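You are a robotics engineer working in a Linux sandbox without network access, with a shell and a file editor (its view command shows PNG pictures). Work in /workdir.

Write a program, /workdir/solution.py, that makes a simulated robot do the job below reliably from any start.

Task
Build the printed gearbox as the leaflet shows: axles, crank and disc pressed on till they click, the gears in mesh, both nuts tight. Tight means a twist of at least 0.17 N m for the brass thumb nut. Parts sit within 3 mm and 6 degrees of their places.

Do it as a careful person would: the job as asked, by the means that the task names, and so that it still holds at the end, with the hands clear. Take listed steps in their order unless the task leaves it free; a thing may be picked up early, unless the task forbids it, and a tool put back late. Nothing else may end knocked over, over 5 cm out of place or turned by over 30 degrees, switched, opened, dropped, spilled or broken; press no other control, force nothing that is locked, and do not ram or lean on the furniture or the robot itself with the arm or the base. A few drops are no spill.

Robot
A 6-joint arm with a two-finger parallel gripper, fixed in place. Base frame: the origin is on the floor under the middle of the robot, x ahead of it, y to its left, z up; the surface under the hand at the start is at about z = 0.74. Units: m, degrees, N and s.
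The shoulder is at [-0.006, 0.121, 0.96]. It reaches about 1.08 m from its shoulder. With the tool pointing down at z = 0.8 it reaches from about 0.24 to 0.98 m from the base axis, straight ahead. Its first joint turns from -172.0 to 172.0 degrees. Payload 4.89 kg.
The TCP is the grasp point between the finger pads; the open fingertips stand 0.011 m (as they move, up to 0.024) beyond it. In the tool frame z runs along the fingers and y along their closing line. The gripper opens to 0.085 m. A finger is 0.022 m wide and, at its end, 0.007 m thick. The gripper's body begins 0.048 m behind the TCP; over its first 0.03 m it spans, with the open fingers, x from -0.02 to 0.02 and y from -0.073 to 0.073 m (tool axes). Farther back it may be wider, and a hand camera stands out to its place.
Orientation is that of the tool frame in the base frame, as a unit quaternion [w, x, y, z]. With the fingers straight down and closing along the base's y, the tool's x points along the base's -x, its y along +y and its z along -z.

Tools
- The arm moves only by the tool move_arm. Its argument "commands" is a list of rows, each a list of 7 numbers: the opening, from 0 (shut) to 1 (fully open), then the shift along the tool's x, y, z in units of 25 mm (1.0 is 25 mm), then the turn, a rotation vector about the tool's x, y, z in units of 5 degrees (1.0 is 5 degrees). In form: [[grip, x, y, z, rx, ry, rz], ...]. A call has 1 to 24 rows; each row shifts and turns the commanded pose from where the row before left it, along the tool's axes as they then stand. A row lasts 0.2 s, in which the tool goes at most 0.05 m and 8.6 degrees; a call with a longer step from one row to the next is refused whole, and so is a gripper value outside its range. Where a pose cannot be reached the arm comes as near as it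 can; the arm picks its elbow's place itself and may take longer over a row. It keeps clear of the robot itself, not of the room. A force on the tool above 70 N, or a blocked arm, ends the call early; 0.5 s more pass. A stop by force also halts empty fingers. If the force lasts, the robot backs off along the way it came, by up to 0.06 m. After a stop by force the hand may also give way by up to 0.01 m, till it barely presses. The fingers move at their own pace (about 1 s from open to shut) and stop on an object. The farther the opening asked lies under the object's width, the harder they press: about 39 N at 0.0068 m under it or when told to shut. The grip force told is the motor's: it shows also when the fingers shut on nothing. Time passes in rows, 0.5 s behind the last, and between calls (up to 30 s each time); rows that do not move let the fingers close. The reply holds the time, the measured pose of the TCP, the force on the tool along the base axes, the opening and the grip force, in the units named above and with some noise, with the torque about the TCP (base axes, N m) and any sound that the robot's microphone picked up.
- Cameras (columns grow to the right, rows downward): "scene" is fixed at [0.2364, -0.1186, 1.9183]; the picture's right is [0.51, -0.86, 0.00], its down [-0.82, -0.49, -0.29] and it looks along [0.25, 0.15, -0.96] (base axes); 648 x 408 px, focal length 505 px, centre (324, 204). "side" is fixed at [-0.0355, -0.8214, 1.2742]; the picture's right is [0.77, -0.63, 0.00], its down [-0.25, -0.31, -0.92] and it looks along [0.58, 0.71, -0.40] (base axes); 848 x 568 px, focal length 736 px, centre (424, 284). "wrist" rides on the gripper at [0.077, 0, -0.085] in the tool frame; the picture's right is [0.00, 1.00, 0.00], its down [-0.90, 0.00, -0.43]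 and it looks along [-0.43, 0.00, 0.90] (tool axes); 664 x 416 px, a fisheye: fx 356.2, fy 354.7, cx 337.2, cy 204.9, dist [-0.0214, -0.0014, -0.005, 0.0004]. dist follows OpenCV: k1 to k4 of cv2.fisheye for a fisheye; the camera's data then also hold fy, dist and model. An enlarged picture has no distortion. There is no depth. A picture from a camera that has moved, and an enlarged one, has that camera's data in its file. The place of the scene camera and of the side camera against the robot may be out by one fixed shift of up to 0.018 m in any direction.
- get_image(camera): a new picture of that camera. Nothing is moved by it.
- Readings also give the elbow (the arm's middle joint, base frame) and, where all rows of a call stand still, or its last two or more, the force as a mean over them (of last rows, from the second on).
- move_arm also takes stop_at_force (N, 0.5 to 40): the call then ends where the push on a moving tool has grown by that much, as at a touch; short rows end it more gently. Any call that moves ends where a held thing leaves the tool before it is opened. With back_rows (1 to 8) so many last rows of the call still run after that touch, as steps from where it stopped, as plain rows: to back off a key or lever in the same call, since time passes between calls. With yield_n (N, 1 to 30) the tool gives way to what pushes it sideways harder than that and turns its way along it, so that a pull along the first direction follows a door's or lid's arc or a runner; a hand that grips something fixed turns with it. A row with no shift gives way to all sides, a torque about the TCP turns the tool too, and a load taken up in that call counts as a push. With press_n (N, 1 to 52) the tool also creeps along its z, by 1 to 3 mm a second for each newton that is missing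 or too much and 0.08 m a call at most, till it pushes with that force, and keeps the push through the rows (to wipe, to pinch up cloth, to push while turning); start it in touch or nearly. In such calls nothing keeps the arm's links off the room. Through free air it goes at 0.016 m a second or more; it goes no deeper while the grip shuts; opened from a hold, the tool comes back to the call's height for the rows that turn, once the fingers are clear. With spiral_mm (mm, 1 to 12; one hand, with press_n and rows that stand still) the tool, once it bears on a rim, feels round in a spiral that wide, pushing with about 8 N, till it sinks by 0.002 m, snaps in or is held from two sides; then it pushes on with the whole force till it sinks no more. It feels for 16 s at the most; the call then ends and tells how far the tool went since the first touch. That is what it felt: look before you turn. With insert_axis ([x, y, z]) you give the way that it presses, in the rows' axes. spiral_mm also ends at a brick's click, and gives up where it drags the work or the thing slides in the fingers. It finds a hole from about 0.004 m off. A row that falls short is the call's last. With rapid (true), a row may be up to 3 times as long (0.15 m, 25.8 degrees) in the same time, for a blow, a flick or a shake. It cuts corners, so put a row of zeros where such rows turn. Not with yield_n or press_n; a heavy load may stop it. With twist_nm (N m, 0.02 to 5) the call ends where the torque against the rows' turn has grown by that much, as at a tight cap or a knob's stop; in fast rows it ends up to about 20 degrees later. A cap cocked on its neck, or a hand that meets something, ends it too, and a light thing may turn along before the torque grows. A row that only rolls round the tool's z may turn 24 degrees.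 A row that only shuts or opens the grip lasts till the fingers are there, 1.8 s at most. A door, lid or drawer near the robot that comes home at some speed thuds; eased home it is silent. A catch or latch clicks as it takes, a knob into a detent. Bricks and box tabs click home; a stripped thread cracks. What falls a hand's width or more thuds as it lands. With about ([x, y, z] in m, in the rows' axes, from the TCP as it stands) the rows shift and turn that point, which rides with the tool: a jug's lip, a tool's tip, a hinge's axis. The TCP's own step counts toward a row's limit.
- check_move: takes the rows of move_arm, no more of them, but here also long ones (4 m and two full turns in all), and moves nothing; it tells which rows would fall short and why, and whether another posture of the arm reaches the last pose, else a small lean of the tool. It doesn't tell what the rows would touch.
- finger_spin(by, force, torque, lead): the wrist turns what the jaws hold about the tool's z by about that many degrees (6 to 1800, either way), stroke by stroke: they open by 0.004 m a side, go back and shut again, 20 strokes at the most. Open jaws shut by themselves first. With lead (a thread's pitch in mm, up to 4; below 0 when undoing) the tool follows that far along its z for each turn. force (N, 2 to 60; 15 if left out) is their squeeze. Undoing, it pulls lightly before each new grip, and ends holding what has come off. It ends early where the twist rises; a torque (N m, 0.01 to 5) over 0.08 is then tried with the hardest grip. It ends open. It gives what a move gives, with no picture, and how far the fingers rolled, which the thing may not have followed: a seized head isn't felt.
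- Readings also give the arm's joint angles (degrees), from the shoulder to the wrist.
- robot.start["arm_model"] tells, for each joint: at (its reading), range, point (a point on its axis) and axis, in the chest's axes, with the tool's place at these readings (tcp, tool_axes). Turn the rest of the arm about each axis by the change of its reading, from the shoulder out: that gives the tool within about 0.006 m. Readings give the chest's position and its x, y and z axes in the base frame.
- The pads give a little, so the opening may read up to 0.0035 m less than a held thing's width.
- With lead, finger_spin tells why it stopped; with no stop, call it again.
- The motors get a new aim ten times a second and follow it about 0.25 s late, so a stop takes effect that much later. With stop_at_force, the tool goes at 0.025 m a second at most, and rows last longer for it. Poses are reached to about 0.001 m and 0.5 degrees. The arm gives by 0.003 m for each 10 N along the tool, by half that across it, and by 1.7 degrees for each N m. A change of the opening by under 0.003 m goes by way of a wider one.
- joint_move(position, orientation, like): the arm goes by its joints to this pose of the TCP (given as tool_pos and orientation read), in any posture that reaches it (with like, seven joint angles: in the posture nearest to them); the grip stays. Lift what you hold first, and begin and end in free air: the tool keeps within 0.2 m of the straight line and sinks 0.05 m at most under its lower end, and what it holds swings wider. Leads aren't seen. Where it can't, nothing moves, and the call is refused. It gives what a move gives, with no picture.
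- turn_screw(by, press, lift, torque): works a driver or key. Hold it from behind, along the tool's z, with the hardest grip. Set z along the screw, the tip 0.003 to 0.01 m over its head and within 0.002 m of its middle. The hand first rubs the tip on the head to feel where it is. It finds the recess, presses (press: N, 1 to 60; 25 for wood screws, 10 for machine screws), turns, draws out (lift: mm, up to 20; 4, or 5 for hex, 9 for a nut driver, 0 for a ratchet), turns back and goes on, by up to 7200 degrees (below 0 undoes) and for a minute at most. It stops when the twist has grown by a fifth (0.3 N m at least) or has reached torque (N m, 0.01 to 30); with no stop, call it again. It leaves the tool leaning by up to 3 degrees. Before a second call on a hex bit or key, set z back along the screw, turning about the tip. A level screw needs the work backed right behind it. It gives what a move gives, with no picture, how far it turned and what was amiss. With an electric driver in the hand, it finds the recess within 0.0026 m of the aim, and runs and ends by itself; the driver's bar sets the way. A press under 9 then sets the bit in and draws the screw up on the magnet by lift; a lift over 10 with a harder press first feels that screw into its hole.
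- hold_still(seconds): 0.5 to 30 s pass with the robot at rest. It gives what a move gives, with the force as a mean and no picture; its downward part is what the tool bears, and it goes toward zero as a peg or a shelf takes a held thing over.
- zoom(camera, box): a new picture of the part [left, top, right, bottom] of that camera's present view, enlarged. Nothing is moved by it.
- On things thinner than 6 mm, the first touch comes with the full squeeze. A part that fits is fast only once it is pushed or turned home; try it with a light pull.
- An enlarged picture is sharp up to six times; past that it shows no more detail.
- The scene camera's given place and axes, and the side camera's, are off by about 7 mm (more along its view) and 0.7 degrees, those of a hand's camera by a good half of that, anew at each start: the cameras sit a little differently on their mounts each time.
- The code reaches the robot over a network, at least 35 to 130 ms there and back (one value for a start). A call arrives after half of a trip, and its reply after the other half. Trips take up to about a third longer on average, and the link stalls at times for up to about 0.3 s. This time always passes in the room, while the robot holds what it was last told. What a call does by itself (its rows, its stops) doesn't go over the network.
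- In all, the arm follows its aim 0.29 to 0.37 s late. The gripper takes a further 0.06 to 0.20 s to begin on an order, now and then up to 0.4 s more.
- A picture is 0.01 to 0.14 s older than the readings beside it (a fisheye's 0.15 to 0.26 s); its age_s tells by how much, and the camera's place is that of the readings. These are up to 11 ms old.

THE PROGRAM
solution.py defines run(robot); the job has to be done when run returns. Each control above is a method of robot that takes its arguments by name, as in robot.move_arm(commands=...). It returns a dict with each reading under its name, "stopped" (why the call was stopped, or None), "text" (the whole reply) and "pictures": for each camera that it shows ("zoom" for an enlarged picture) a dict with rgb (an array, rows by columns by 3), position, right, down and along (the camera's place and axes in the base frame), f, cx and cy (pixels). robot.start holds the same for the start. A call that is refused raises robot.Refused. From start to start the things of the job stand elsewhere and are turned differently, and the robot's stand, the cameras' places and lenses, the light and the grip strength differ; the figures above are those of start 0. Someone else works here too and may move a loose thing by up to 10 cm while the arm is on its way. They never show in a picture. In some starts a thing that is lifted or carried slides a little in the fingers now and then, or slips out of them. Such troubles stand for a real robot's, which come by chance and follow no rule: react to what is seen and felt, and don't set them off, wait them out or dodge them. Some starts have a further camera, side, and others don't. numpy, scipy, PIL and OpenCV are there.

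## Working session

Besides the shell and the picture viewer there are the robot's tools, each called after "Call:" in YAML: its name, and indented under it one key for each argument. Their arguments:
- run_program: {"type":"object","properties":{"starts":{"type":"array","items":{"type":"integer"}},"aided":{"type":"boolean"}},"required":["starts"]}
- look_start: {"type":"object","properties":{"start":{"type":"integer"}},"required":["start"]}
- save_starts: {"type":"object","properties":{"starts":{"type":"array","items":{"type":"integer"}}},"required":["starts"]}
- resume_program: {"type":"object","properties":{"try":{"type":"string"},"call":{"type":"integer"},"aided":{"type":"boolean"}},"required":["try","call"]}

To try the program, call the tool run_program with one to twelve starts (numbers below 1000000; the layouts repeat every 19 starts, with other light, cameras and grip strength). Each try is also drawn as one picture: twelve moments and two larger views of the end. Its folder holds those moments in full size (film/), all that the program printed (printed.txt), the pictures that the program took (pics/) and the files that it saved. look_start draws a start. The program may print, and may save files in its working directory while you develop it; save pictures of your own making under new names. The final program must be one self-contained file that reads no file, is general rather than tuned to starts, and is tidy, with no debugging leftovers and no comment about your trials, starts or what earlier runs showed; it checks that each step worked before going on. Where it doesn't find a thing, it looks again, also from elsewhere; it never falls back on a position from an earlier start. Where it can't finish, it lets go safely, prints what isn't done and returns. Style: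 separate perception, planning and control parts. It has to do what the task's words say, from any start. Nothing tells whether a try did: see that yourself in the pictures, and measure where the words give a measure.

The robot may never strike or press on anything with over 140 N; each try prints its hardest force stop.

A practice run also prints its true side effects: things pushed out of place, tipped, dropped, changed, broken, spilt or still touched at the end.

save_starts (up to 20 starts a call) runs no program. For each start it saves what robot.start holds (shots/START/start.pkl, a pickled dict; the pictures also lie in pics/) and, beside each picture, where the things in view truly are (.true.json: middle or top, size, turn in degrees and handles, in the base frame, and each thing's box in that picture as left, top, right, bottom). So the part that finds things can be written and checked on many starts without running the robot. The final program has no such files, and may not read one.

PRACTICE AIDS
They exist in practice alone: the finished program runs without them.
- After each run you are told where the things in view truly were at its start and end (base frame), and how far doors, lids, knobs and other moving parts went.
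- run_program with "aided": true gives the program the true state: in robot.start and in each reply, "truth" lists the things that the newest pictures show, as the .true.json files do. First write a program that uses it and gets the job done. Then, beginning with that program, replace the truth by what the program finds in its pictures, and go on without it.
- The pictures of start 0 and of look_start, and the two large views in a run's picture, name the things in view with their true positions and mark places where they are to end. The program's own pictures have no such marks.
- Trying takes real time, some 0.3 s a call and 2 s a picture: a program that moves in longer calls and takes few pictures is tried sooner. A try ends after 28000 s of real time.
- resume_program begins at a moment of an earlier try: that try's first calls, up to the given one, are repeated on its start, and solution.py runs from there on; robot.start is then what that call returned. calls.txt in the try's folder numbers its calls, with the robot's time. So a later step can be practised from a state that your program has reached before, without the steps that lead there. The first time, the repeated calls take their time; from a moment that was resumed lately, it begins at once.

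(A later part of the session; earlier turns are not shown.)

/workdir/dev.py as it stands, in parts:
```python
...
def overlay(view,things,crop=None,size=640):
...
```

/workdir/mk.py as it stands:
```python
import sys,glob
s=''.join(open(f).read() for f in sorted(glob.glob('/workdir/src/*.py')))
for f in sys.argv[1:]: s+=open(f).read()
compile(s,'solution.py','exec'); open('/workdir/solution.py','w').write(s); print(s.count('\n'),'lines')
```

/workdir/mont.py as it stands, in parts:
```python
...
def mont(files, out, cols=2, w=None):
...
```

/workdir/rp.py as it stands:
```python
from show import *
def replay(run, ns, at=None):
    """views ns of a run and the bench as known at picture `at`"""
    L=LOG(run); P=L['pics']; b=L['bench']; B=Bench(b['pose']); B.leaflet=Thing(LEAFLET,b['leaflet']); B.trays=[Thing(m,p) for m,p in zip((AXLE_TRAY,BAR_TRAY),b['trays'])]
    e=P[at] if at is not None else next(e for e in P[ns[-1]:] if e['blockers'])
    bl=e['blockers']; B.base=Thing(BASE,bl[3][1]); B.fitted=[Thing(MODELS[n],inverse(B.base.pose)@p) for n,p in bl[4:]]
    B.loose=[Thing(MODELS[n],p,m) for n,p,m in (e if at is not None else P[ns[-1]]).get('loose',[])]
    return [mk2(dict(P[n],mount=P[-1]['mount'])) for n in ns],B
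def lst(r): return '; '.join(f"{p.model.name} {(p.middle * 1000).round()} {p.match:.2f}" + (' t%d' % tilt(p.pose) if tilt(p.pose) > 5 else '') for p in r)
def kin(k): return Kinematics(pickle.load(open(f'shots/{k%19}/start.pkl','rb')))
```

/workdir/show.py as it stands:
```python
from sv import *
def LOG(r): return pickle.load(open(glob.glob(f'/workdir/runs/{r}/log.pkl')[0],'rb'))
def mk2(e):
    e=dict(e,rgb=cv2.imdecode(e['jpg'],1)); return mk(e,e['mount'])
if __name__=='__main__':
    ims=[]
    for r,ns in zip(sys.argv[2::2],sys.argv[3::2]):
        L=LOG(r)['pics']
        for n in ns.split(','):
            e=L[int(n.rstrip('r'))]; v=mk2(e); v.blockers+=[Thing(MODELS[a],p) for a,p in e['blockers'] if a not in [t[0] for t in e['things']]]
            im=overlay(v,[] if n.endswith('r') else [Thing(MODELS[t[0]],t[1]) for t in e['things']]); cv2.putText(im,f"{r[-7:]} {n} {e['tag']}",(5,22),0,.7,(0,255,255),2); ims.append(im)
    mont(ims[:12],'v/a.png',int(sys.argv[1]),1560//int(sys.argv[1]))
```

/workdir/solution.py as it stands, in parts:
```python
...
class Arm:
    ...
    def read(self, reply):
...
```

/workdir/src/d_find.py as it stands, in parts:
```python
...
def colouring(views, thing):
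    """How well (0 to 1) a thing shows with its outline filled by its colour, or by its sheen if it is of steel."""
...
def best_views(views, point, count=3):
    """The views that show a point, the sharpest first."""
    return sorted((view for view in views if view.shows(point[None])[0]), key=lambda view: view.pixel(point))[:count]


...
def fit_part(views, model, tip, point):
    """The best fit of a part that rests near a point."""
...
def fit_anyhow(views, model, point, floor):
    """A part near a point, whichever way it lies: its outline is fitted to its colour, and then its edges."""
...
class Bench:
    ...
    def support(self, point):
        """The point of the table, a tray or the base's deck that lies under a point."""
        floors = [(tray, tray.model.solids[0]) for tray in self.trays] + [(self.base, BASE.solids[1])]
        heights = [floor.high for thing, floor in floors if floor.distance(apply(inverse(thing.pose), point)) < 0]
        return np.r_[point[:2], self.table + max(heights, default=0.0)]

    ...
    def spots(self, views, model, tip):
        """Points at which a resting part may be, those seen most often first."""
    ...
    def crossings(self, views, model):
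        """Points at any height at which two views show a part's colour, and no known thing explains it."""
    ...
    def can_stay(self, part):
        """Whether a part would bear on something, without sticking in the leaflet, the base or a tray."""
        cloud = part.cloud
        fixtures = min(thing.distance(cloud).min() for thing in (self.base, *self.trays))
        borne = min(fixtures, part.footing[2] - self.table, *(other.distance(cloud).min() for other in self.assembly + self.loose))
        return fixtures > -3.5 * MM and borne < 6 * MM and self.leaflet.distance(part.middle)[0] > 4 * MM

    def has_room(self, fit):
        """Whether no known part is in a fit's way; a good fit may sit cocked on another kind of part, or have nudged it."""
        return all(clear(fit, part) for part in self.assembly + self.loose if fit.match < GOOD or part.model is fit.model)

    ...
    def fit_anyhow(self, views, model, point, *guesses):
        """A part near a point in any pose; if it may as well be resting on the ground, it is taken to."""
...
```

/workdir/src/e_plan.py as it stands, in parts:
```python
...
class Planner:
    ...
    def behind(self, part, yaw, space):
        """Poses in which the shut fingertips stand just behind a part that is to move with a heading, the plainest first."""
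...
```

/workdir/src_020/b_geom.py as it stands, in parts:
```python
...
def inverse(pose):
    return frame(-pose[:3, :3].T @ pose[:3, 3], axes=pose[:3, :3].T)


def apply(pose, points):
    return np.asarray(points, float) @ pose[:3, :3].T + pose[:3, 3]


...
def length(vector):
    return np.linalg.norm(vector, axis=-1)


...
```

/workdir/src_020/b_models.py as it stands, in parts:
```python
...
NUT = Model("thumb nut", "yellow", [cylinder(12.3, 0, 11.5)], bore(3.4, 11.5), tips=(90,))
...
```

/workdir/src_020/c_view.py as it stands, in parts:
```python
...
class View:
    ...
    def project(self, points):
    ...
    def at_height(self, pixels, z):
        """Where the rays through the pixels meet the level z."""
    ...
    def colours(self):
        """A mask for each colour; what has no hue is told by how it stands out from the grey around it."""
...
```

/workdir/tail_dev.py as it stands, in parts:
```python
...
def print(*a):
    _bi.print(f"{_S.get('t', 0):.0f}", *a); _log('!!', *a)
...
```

View /workdir/v/a.png

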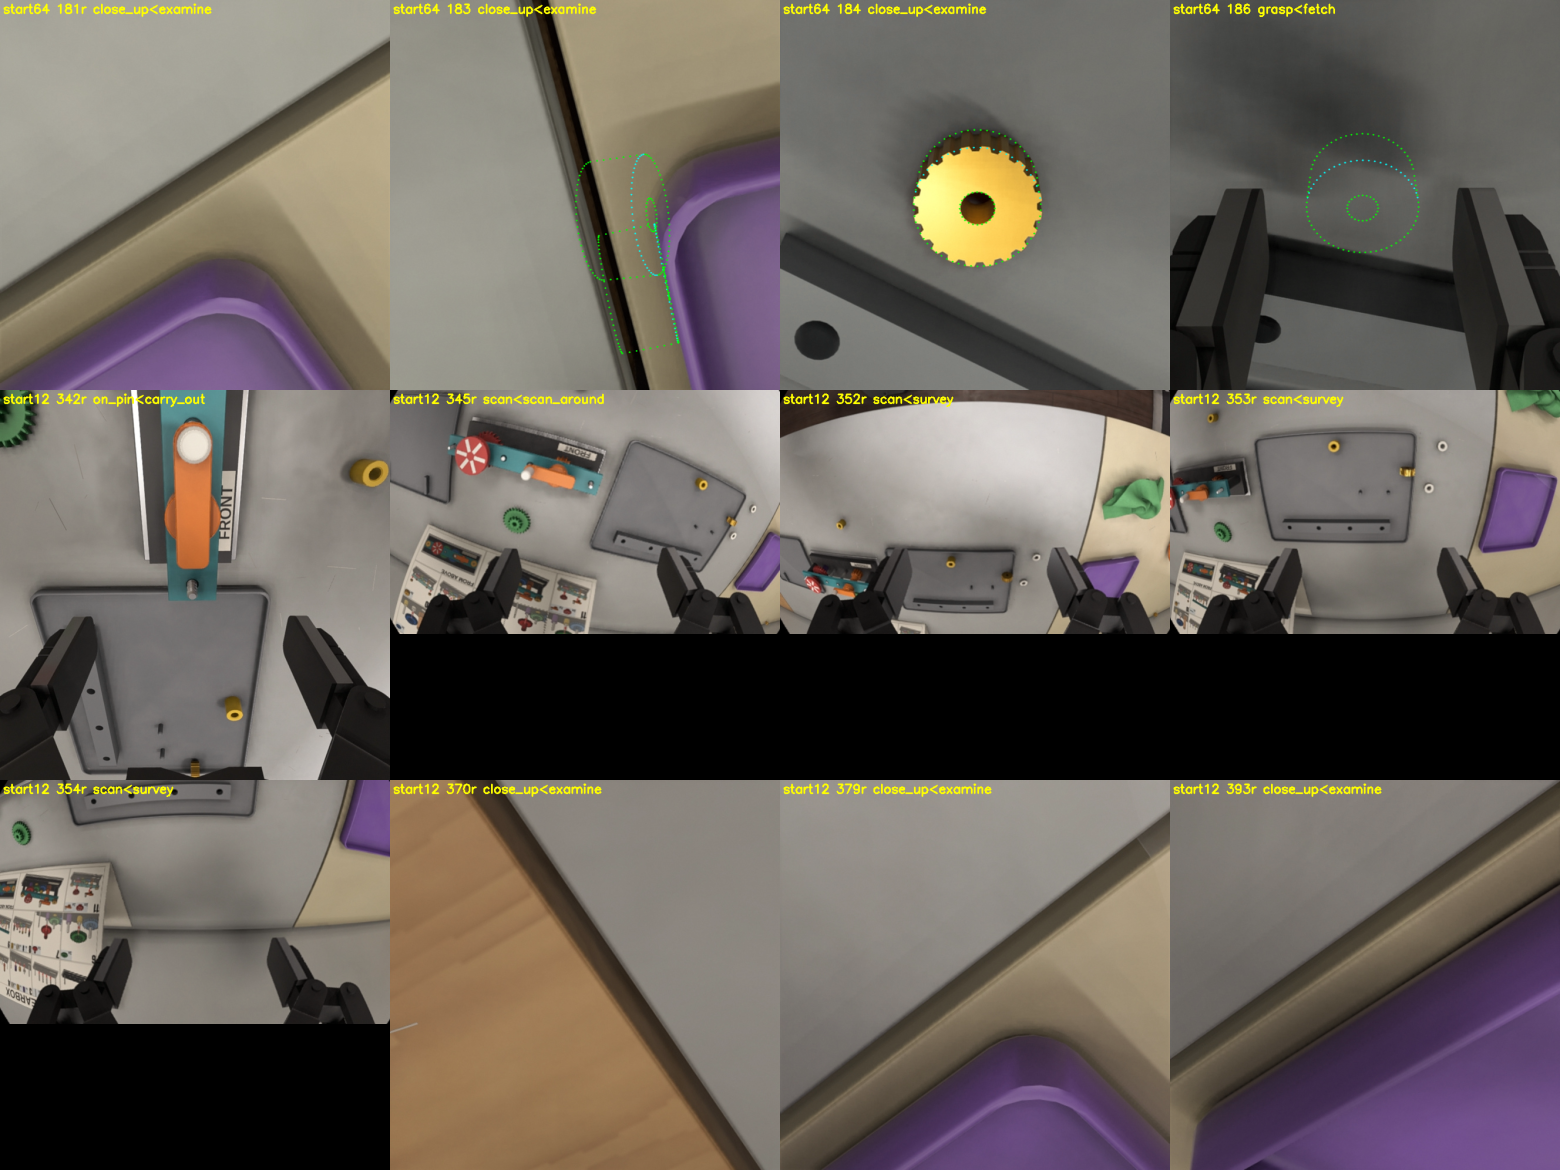

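View /workdir/runs/021_start12/film.png

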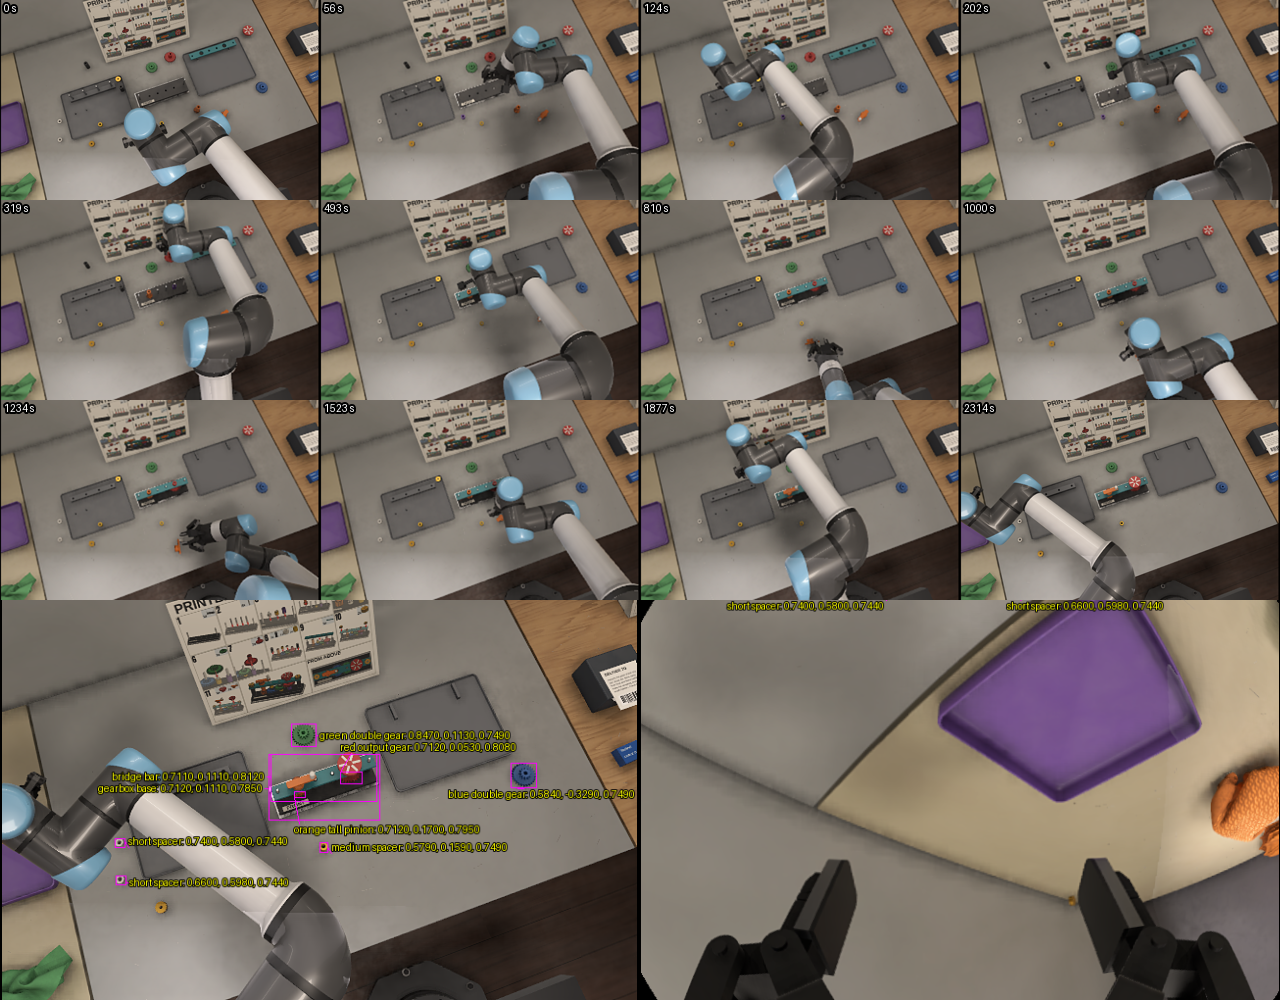

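```bash
cd /workdir && cat > t88.py <<'E'
from rp import *
views,B=replay('021_start12',list(range(352,361)))
print(lst(B.loose))
vs=[v.behind(B.fixed) for v in views]
for tip in (0,90): print('spots',tip,[(p*1000).round() for p in B.spots(vs,NUT,tip)][:12])
v2=[v.behind(B.fixed+B.loose) for v in views]
print('cross',[(p*1000).round() for p in B.crossings(v2,NUT)][:12])
p=views[1].at_height(np.array([237*664/390,82*664/390]),B.table+.018); print(p, (apply(inverse(B.trays[0].pose),p)*1000).round())
near=best_views(vs,p); ims=[]
for tip in (0,90):
    f=fit_part(near,NUT,tip,B.support(p)); print(tip,lst([f]),B.can_stay(f),B.has_room(f),colouring(near,f))
a=B.fit_anyhow(sorted(v2,key=lambda v:length(v.eye-p))[:4],NUT,p); print(lst([a]),B.can_stay(a),B.has_room(a))
for v in near:
    im=overlay(v,[f]); c=v.project(p).astype(int); ims.append(cv2.resize(im,None,fx=1,fy=1))
    x,y=c; raw=v.rgb[max(y-30,0):y+30,max(x-30,0):x+30,::-1]; m=v.colours['yellow'][max(y-30,0):y+30,max(x-30,0):x+30]
    ims.append(cv2.resize(np.hstack([raw,np.dstack([m*255]*3).astype(np.uint8)]),None,fx=5,fy=5,interpolation=cv2.INTER_NEAREST))
mont(ims,'v/a.png',2,700)
E
python t88.py
```

```text
medium spacer [579. 158. 748.] 0.98; medium spacer [663. 412. 754.] 0.92; short spacer [660. 597. 744.] 0.72; short spacer [740. 579. 744.] 0.72; green gear [846. 112. 748.] 0.62; blue gear [ 583. -330.  748.] 0.55; thumb nut [706. 534. 758.] 0.74 t90
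spots 0 [array([580., 158., 745.]), array([664., 415., 751.]), array([711., 536., 751.]), array([ 580., -522.,  745.]), array([816., 709., 745.]), array([ 716., -496.,  745.]), array([ 792., -509.,  745.]), array([ 888., -519.,  745.]), array([ 932., -528.,  745.]), array([661., 710., 745.]), array([717., 712., 745.]), array([782., 710., 745.])]
spots 90 [array([578., 160., 752.]), array([663., 412., 758.]), array([707., 535., 758.]), array([814., 704., 752.]), array([ 711., -493.,  752.]), array([ 583., -523.,  752.]), array([ 789., -506.,  752.]), array([ 886., -515.,  752.]), array([ 929., -525.,  752.]), array([655., 706., 752.]), array([715., 708., 752.]), array([779., 706., 752.])]
cross [array([964.,  83., 799.]), array([1005.,   88.,  745.]), array([809., 695., 763.]), array([979.,  92., 749.]), array([ 632., -463.,  829.]), array([ 787., -512.,  745.]), array([ 761., -502.,  767.])]
[0.707  0.5337 0.7573] [-41. 129.  18.]
0 thumb nut [712. 537. 751.] 0.41 True False 1.0
90 thumb nut [706. 534. 758.] 0.74 t90 True False 1.0
thumb nut [706. 534. 758.] 0.57 t90 True False
```

View /workdir/v/a.png

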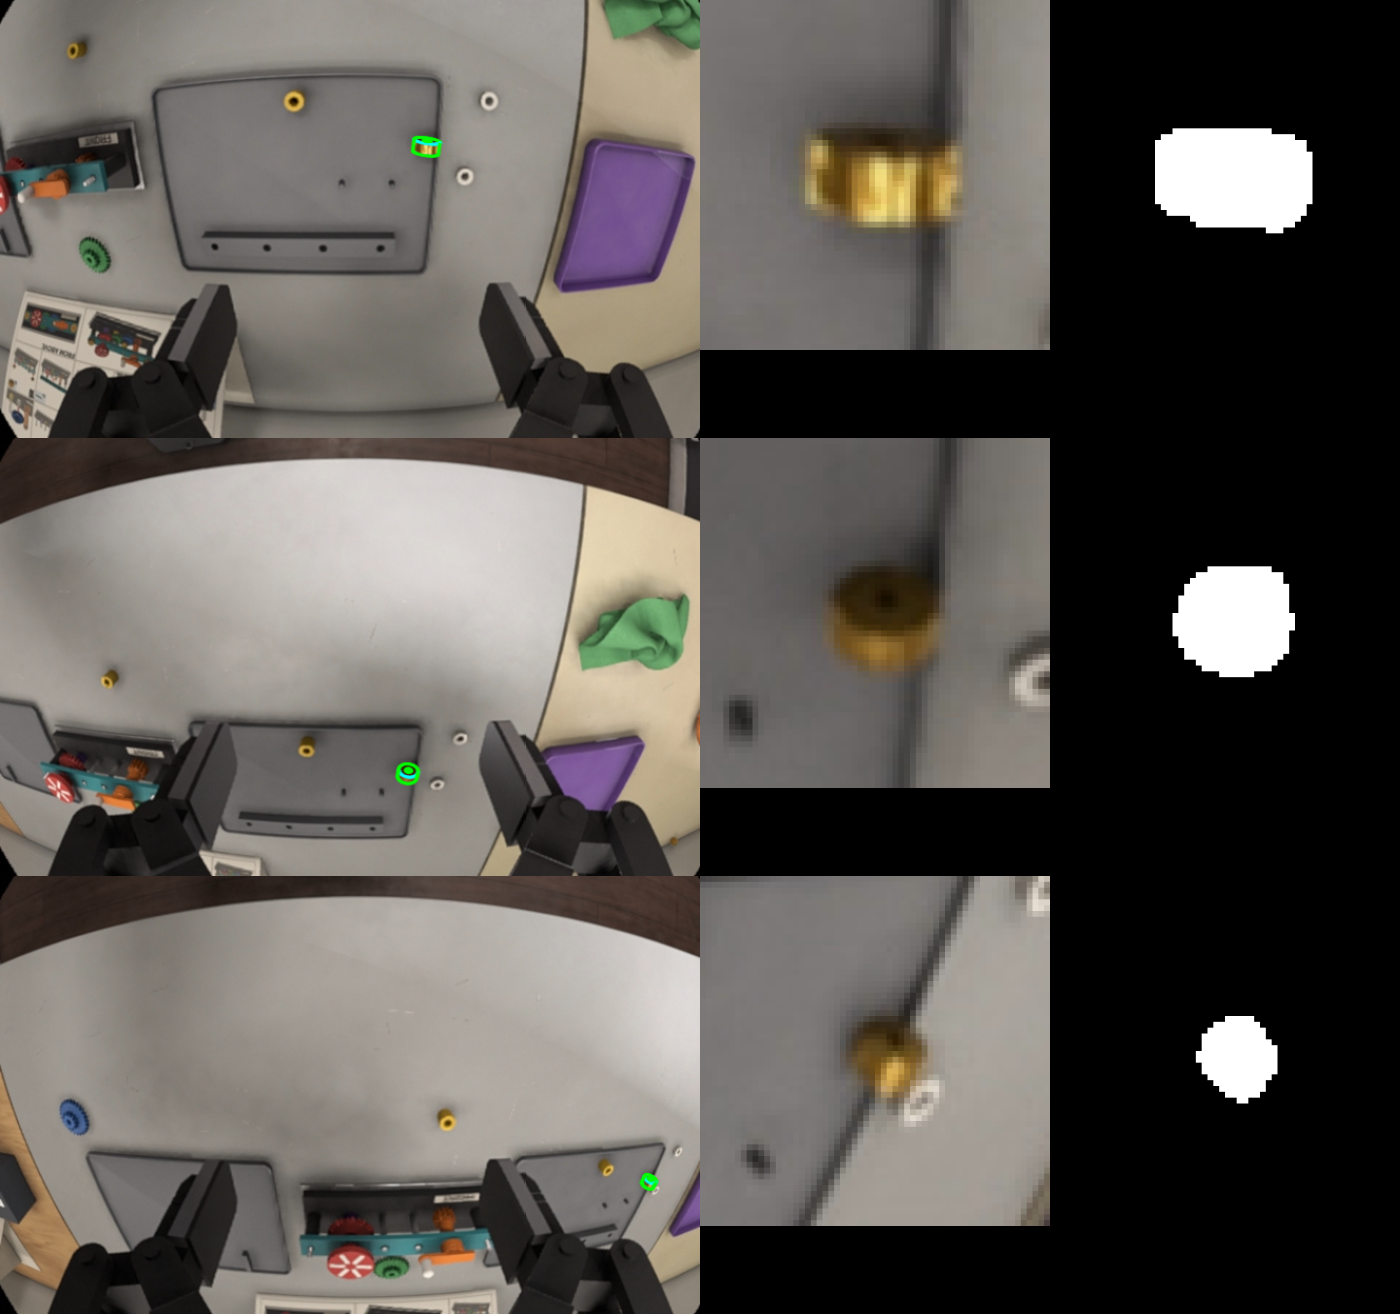

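```bash
cd /workdir && python mk.py && wc -l solution.py && python -c "import ast;ast.parse(open('solution.py').read())" && ls
```

```text
2205 lines
2205 solution.py
cal005.pkl
cal010.pkl
cfg.py
dev.py
e1.py
e2.py
e3.py
e4.py
ed.py
fix010.pkl
lib0.py
mk.py
mkx.py
mont.py
p1.py
p10.py
p2.py
p3.py
p4.py
p5.py
p6.py
p7.py
p8.py
p9.py
pics
rp.py
runs
shots
show.py
solution.py
src
src_014
src_016
src_018
src_019
src_020
start0
sv.py
t1.py
t10.py
t11.py
t12.py
t13.py
t14.py
t15.py
t16.py
t2.py
t20.py
t21.py
t22.py
t23.py
t24.py
t25.py
t26.py
t27.py
t3.py
t30.py
t31.py
t32.py
t33.py
t34.py
t35.py
t4.py
t40.py
t41.py
t42.py
t43.py
t44.py
t45.py
t46.py
t47.py
t5.py
t50.py
t51.py
t52.py
t53.py
t54.py
t55.py
t56.py
t57.py
t58.py
t59.py
t6.py
t60.py
t61.py
t62.py
t63.py
t64.py
t65.py
t66.py
t67.py
t68.py
t69.py
t7.py
t70.py
t71.py
t72.py
t73.py
t74.py
t75.py
t76.py
t77.py
t78.py
t79.py
t8.py
t80.py
t81.py
t82.py
t83.py
t84.py
t85.py
t86.py
t87.py
t88.py
t9.py
tail_dev.py
tail_drop.py
tail_drop2.py
tail_drop3.py
tr.sh
trace.txt
v
vis0.py
x1.py
x1run.py
x2run.py
x3run.py
x4run.py
x5run.py
```

```bash
cd /workdir && cp -r src src_021 && cp solution.py final_a.py && grep -n "open(\|pickle\|truth\|np.load\|imread\|imwrite" solution.py; grep -n "print(" solution.py; tail -60 solution.py
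```

```text
2176:                print(f"{step}: {mishap}")
2204:        print(f"Stopped: {trouble}")
2205:    print("Not done: " + ", ".join(map(str, left)) if left else "The gearbox is built.")
            raise Mishap(f"it sits {self.misplacement(part, step)[2] / MM:.0f} mm too high")
        self.bench.fitted.append(Thing(step.model, frame(step.place, part.yaw - self.bench.base.yaw)))

    def withdraw(self):
        """After a mishap: takes the hand up out of the work, with the part if it still has it."""
        arm, level = self.arm, self.bench.table + DECK * MM + HOVER
        if arm.lost_at is not None:
            self.last_seen, arm.lost_at = arm.lost_at, None
        elif self.brought:
            self.last_seen = arm.pose[:3, 3]
        if arm.held or arm.opening > 0:
            self.rise(level)
        else:
            self.let_go(level)

    def carry_out(self, step):
        """Does a step, mending what goes amiss."""
        self.brought = False
        for attempt in range(16):
            try:
                if attempt:
                    self.withdraw()
                part = self.scout.on_pin(step) if self.brought and not self.arm.held else None
                if part is None:
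                    self.fit(step)
                else:
                    self.mend(step, part)
                self.inspect(step)
                return self.secure_axles()
            except Mishap as mishap:
                print(f"{step}: {mishap}")
        raise Impasse(f"{step} could not be fitted")

    def finish(self):
        """Leaves the hand empty, open and well above the work."""
        with suppress(Mishap):
            self.withdraw()
            if self.arm.held:
                self.park()
        with suppress(Mishap):
            if self.arm.held:
                self.arm.shift(-UP * (self.arm.load.footing[2] - self.bench.table), step=4 * MM, stop_at_force=4)
        self.let_go(self.bench.table + 0.2)


def run(robot):
    arm, left = Arm(robot), list(STEPS)
    try:
        scout = Scout(arm)
        scout.explore()
        builder = Builder(arm, scout)
        try:
            while left:
                builder.carry_out(left[0])
                del left[0]
        finally:
            builder.finish()
    except (Mishap, Impasse, robot.Refused) as trouble:
        print(f"Stopped: {trouble}")
    print("Not done: " + ", ".join(map(str, left)) if left else "The gearbox is built.")
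```

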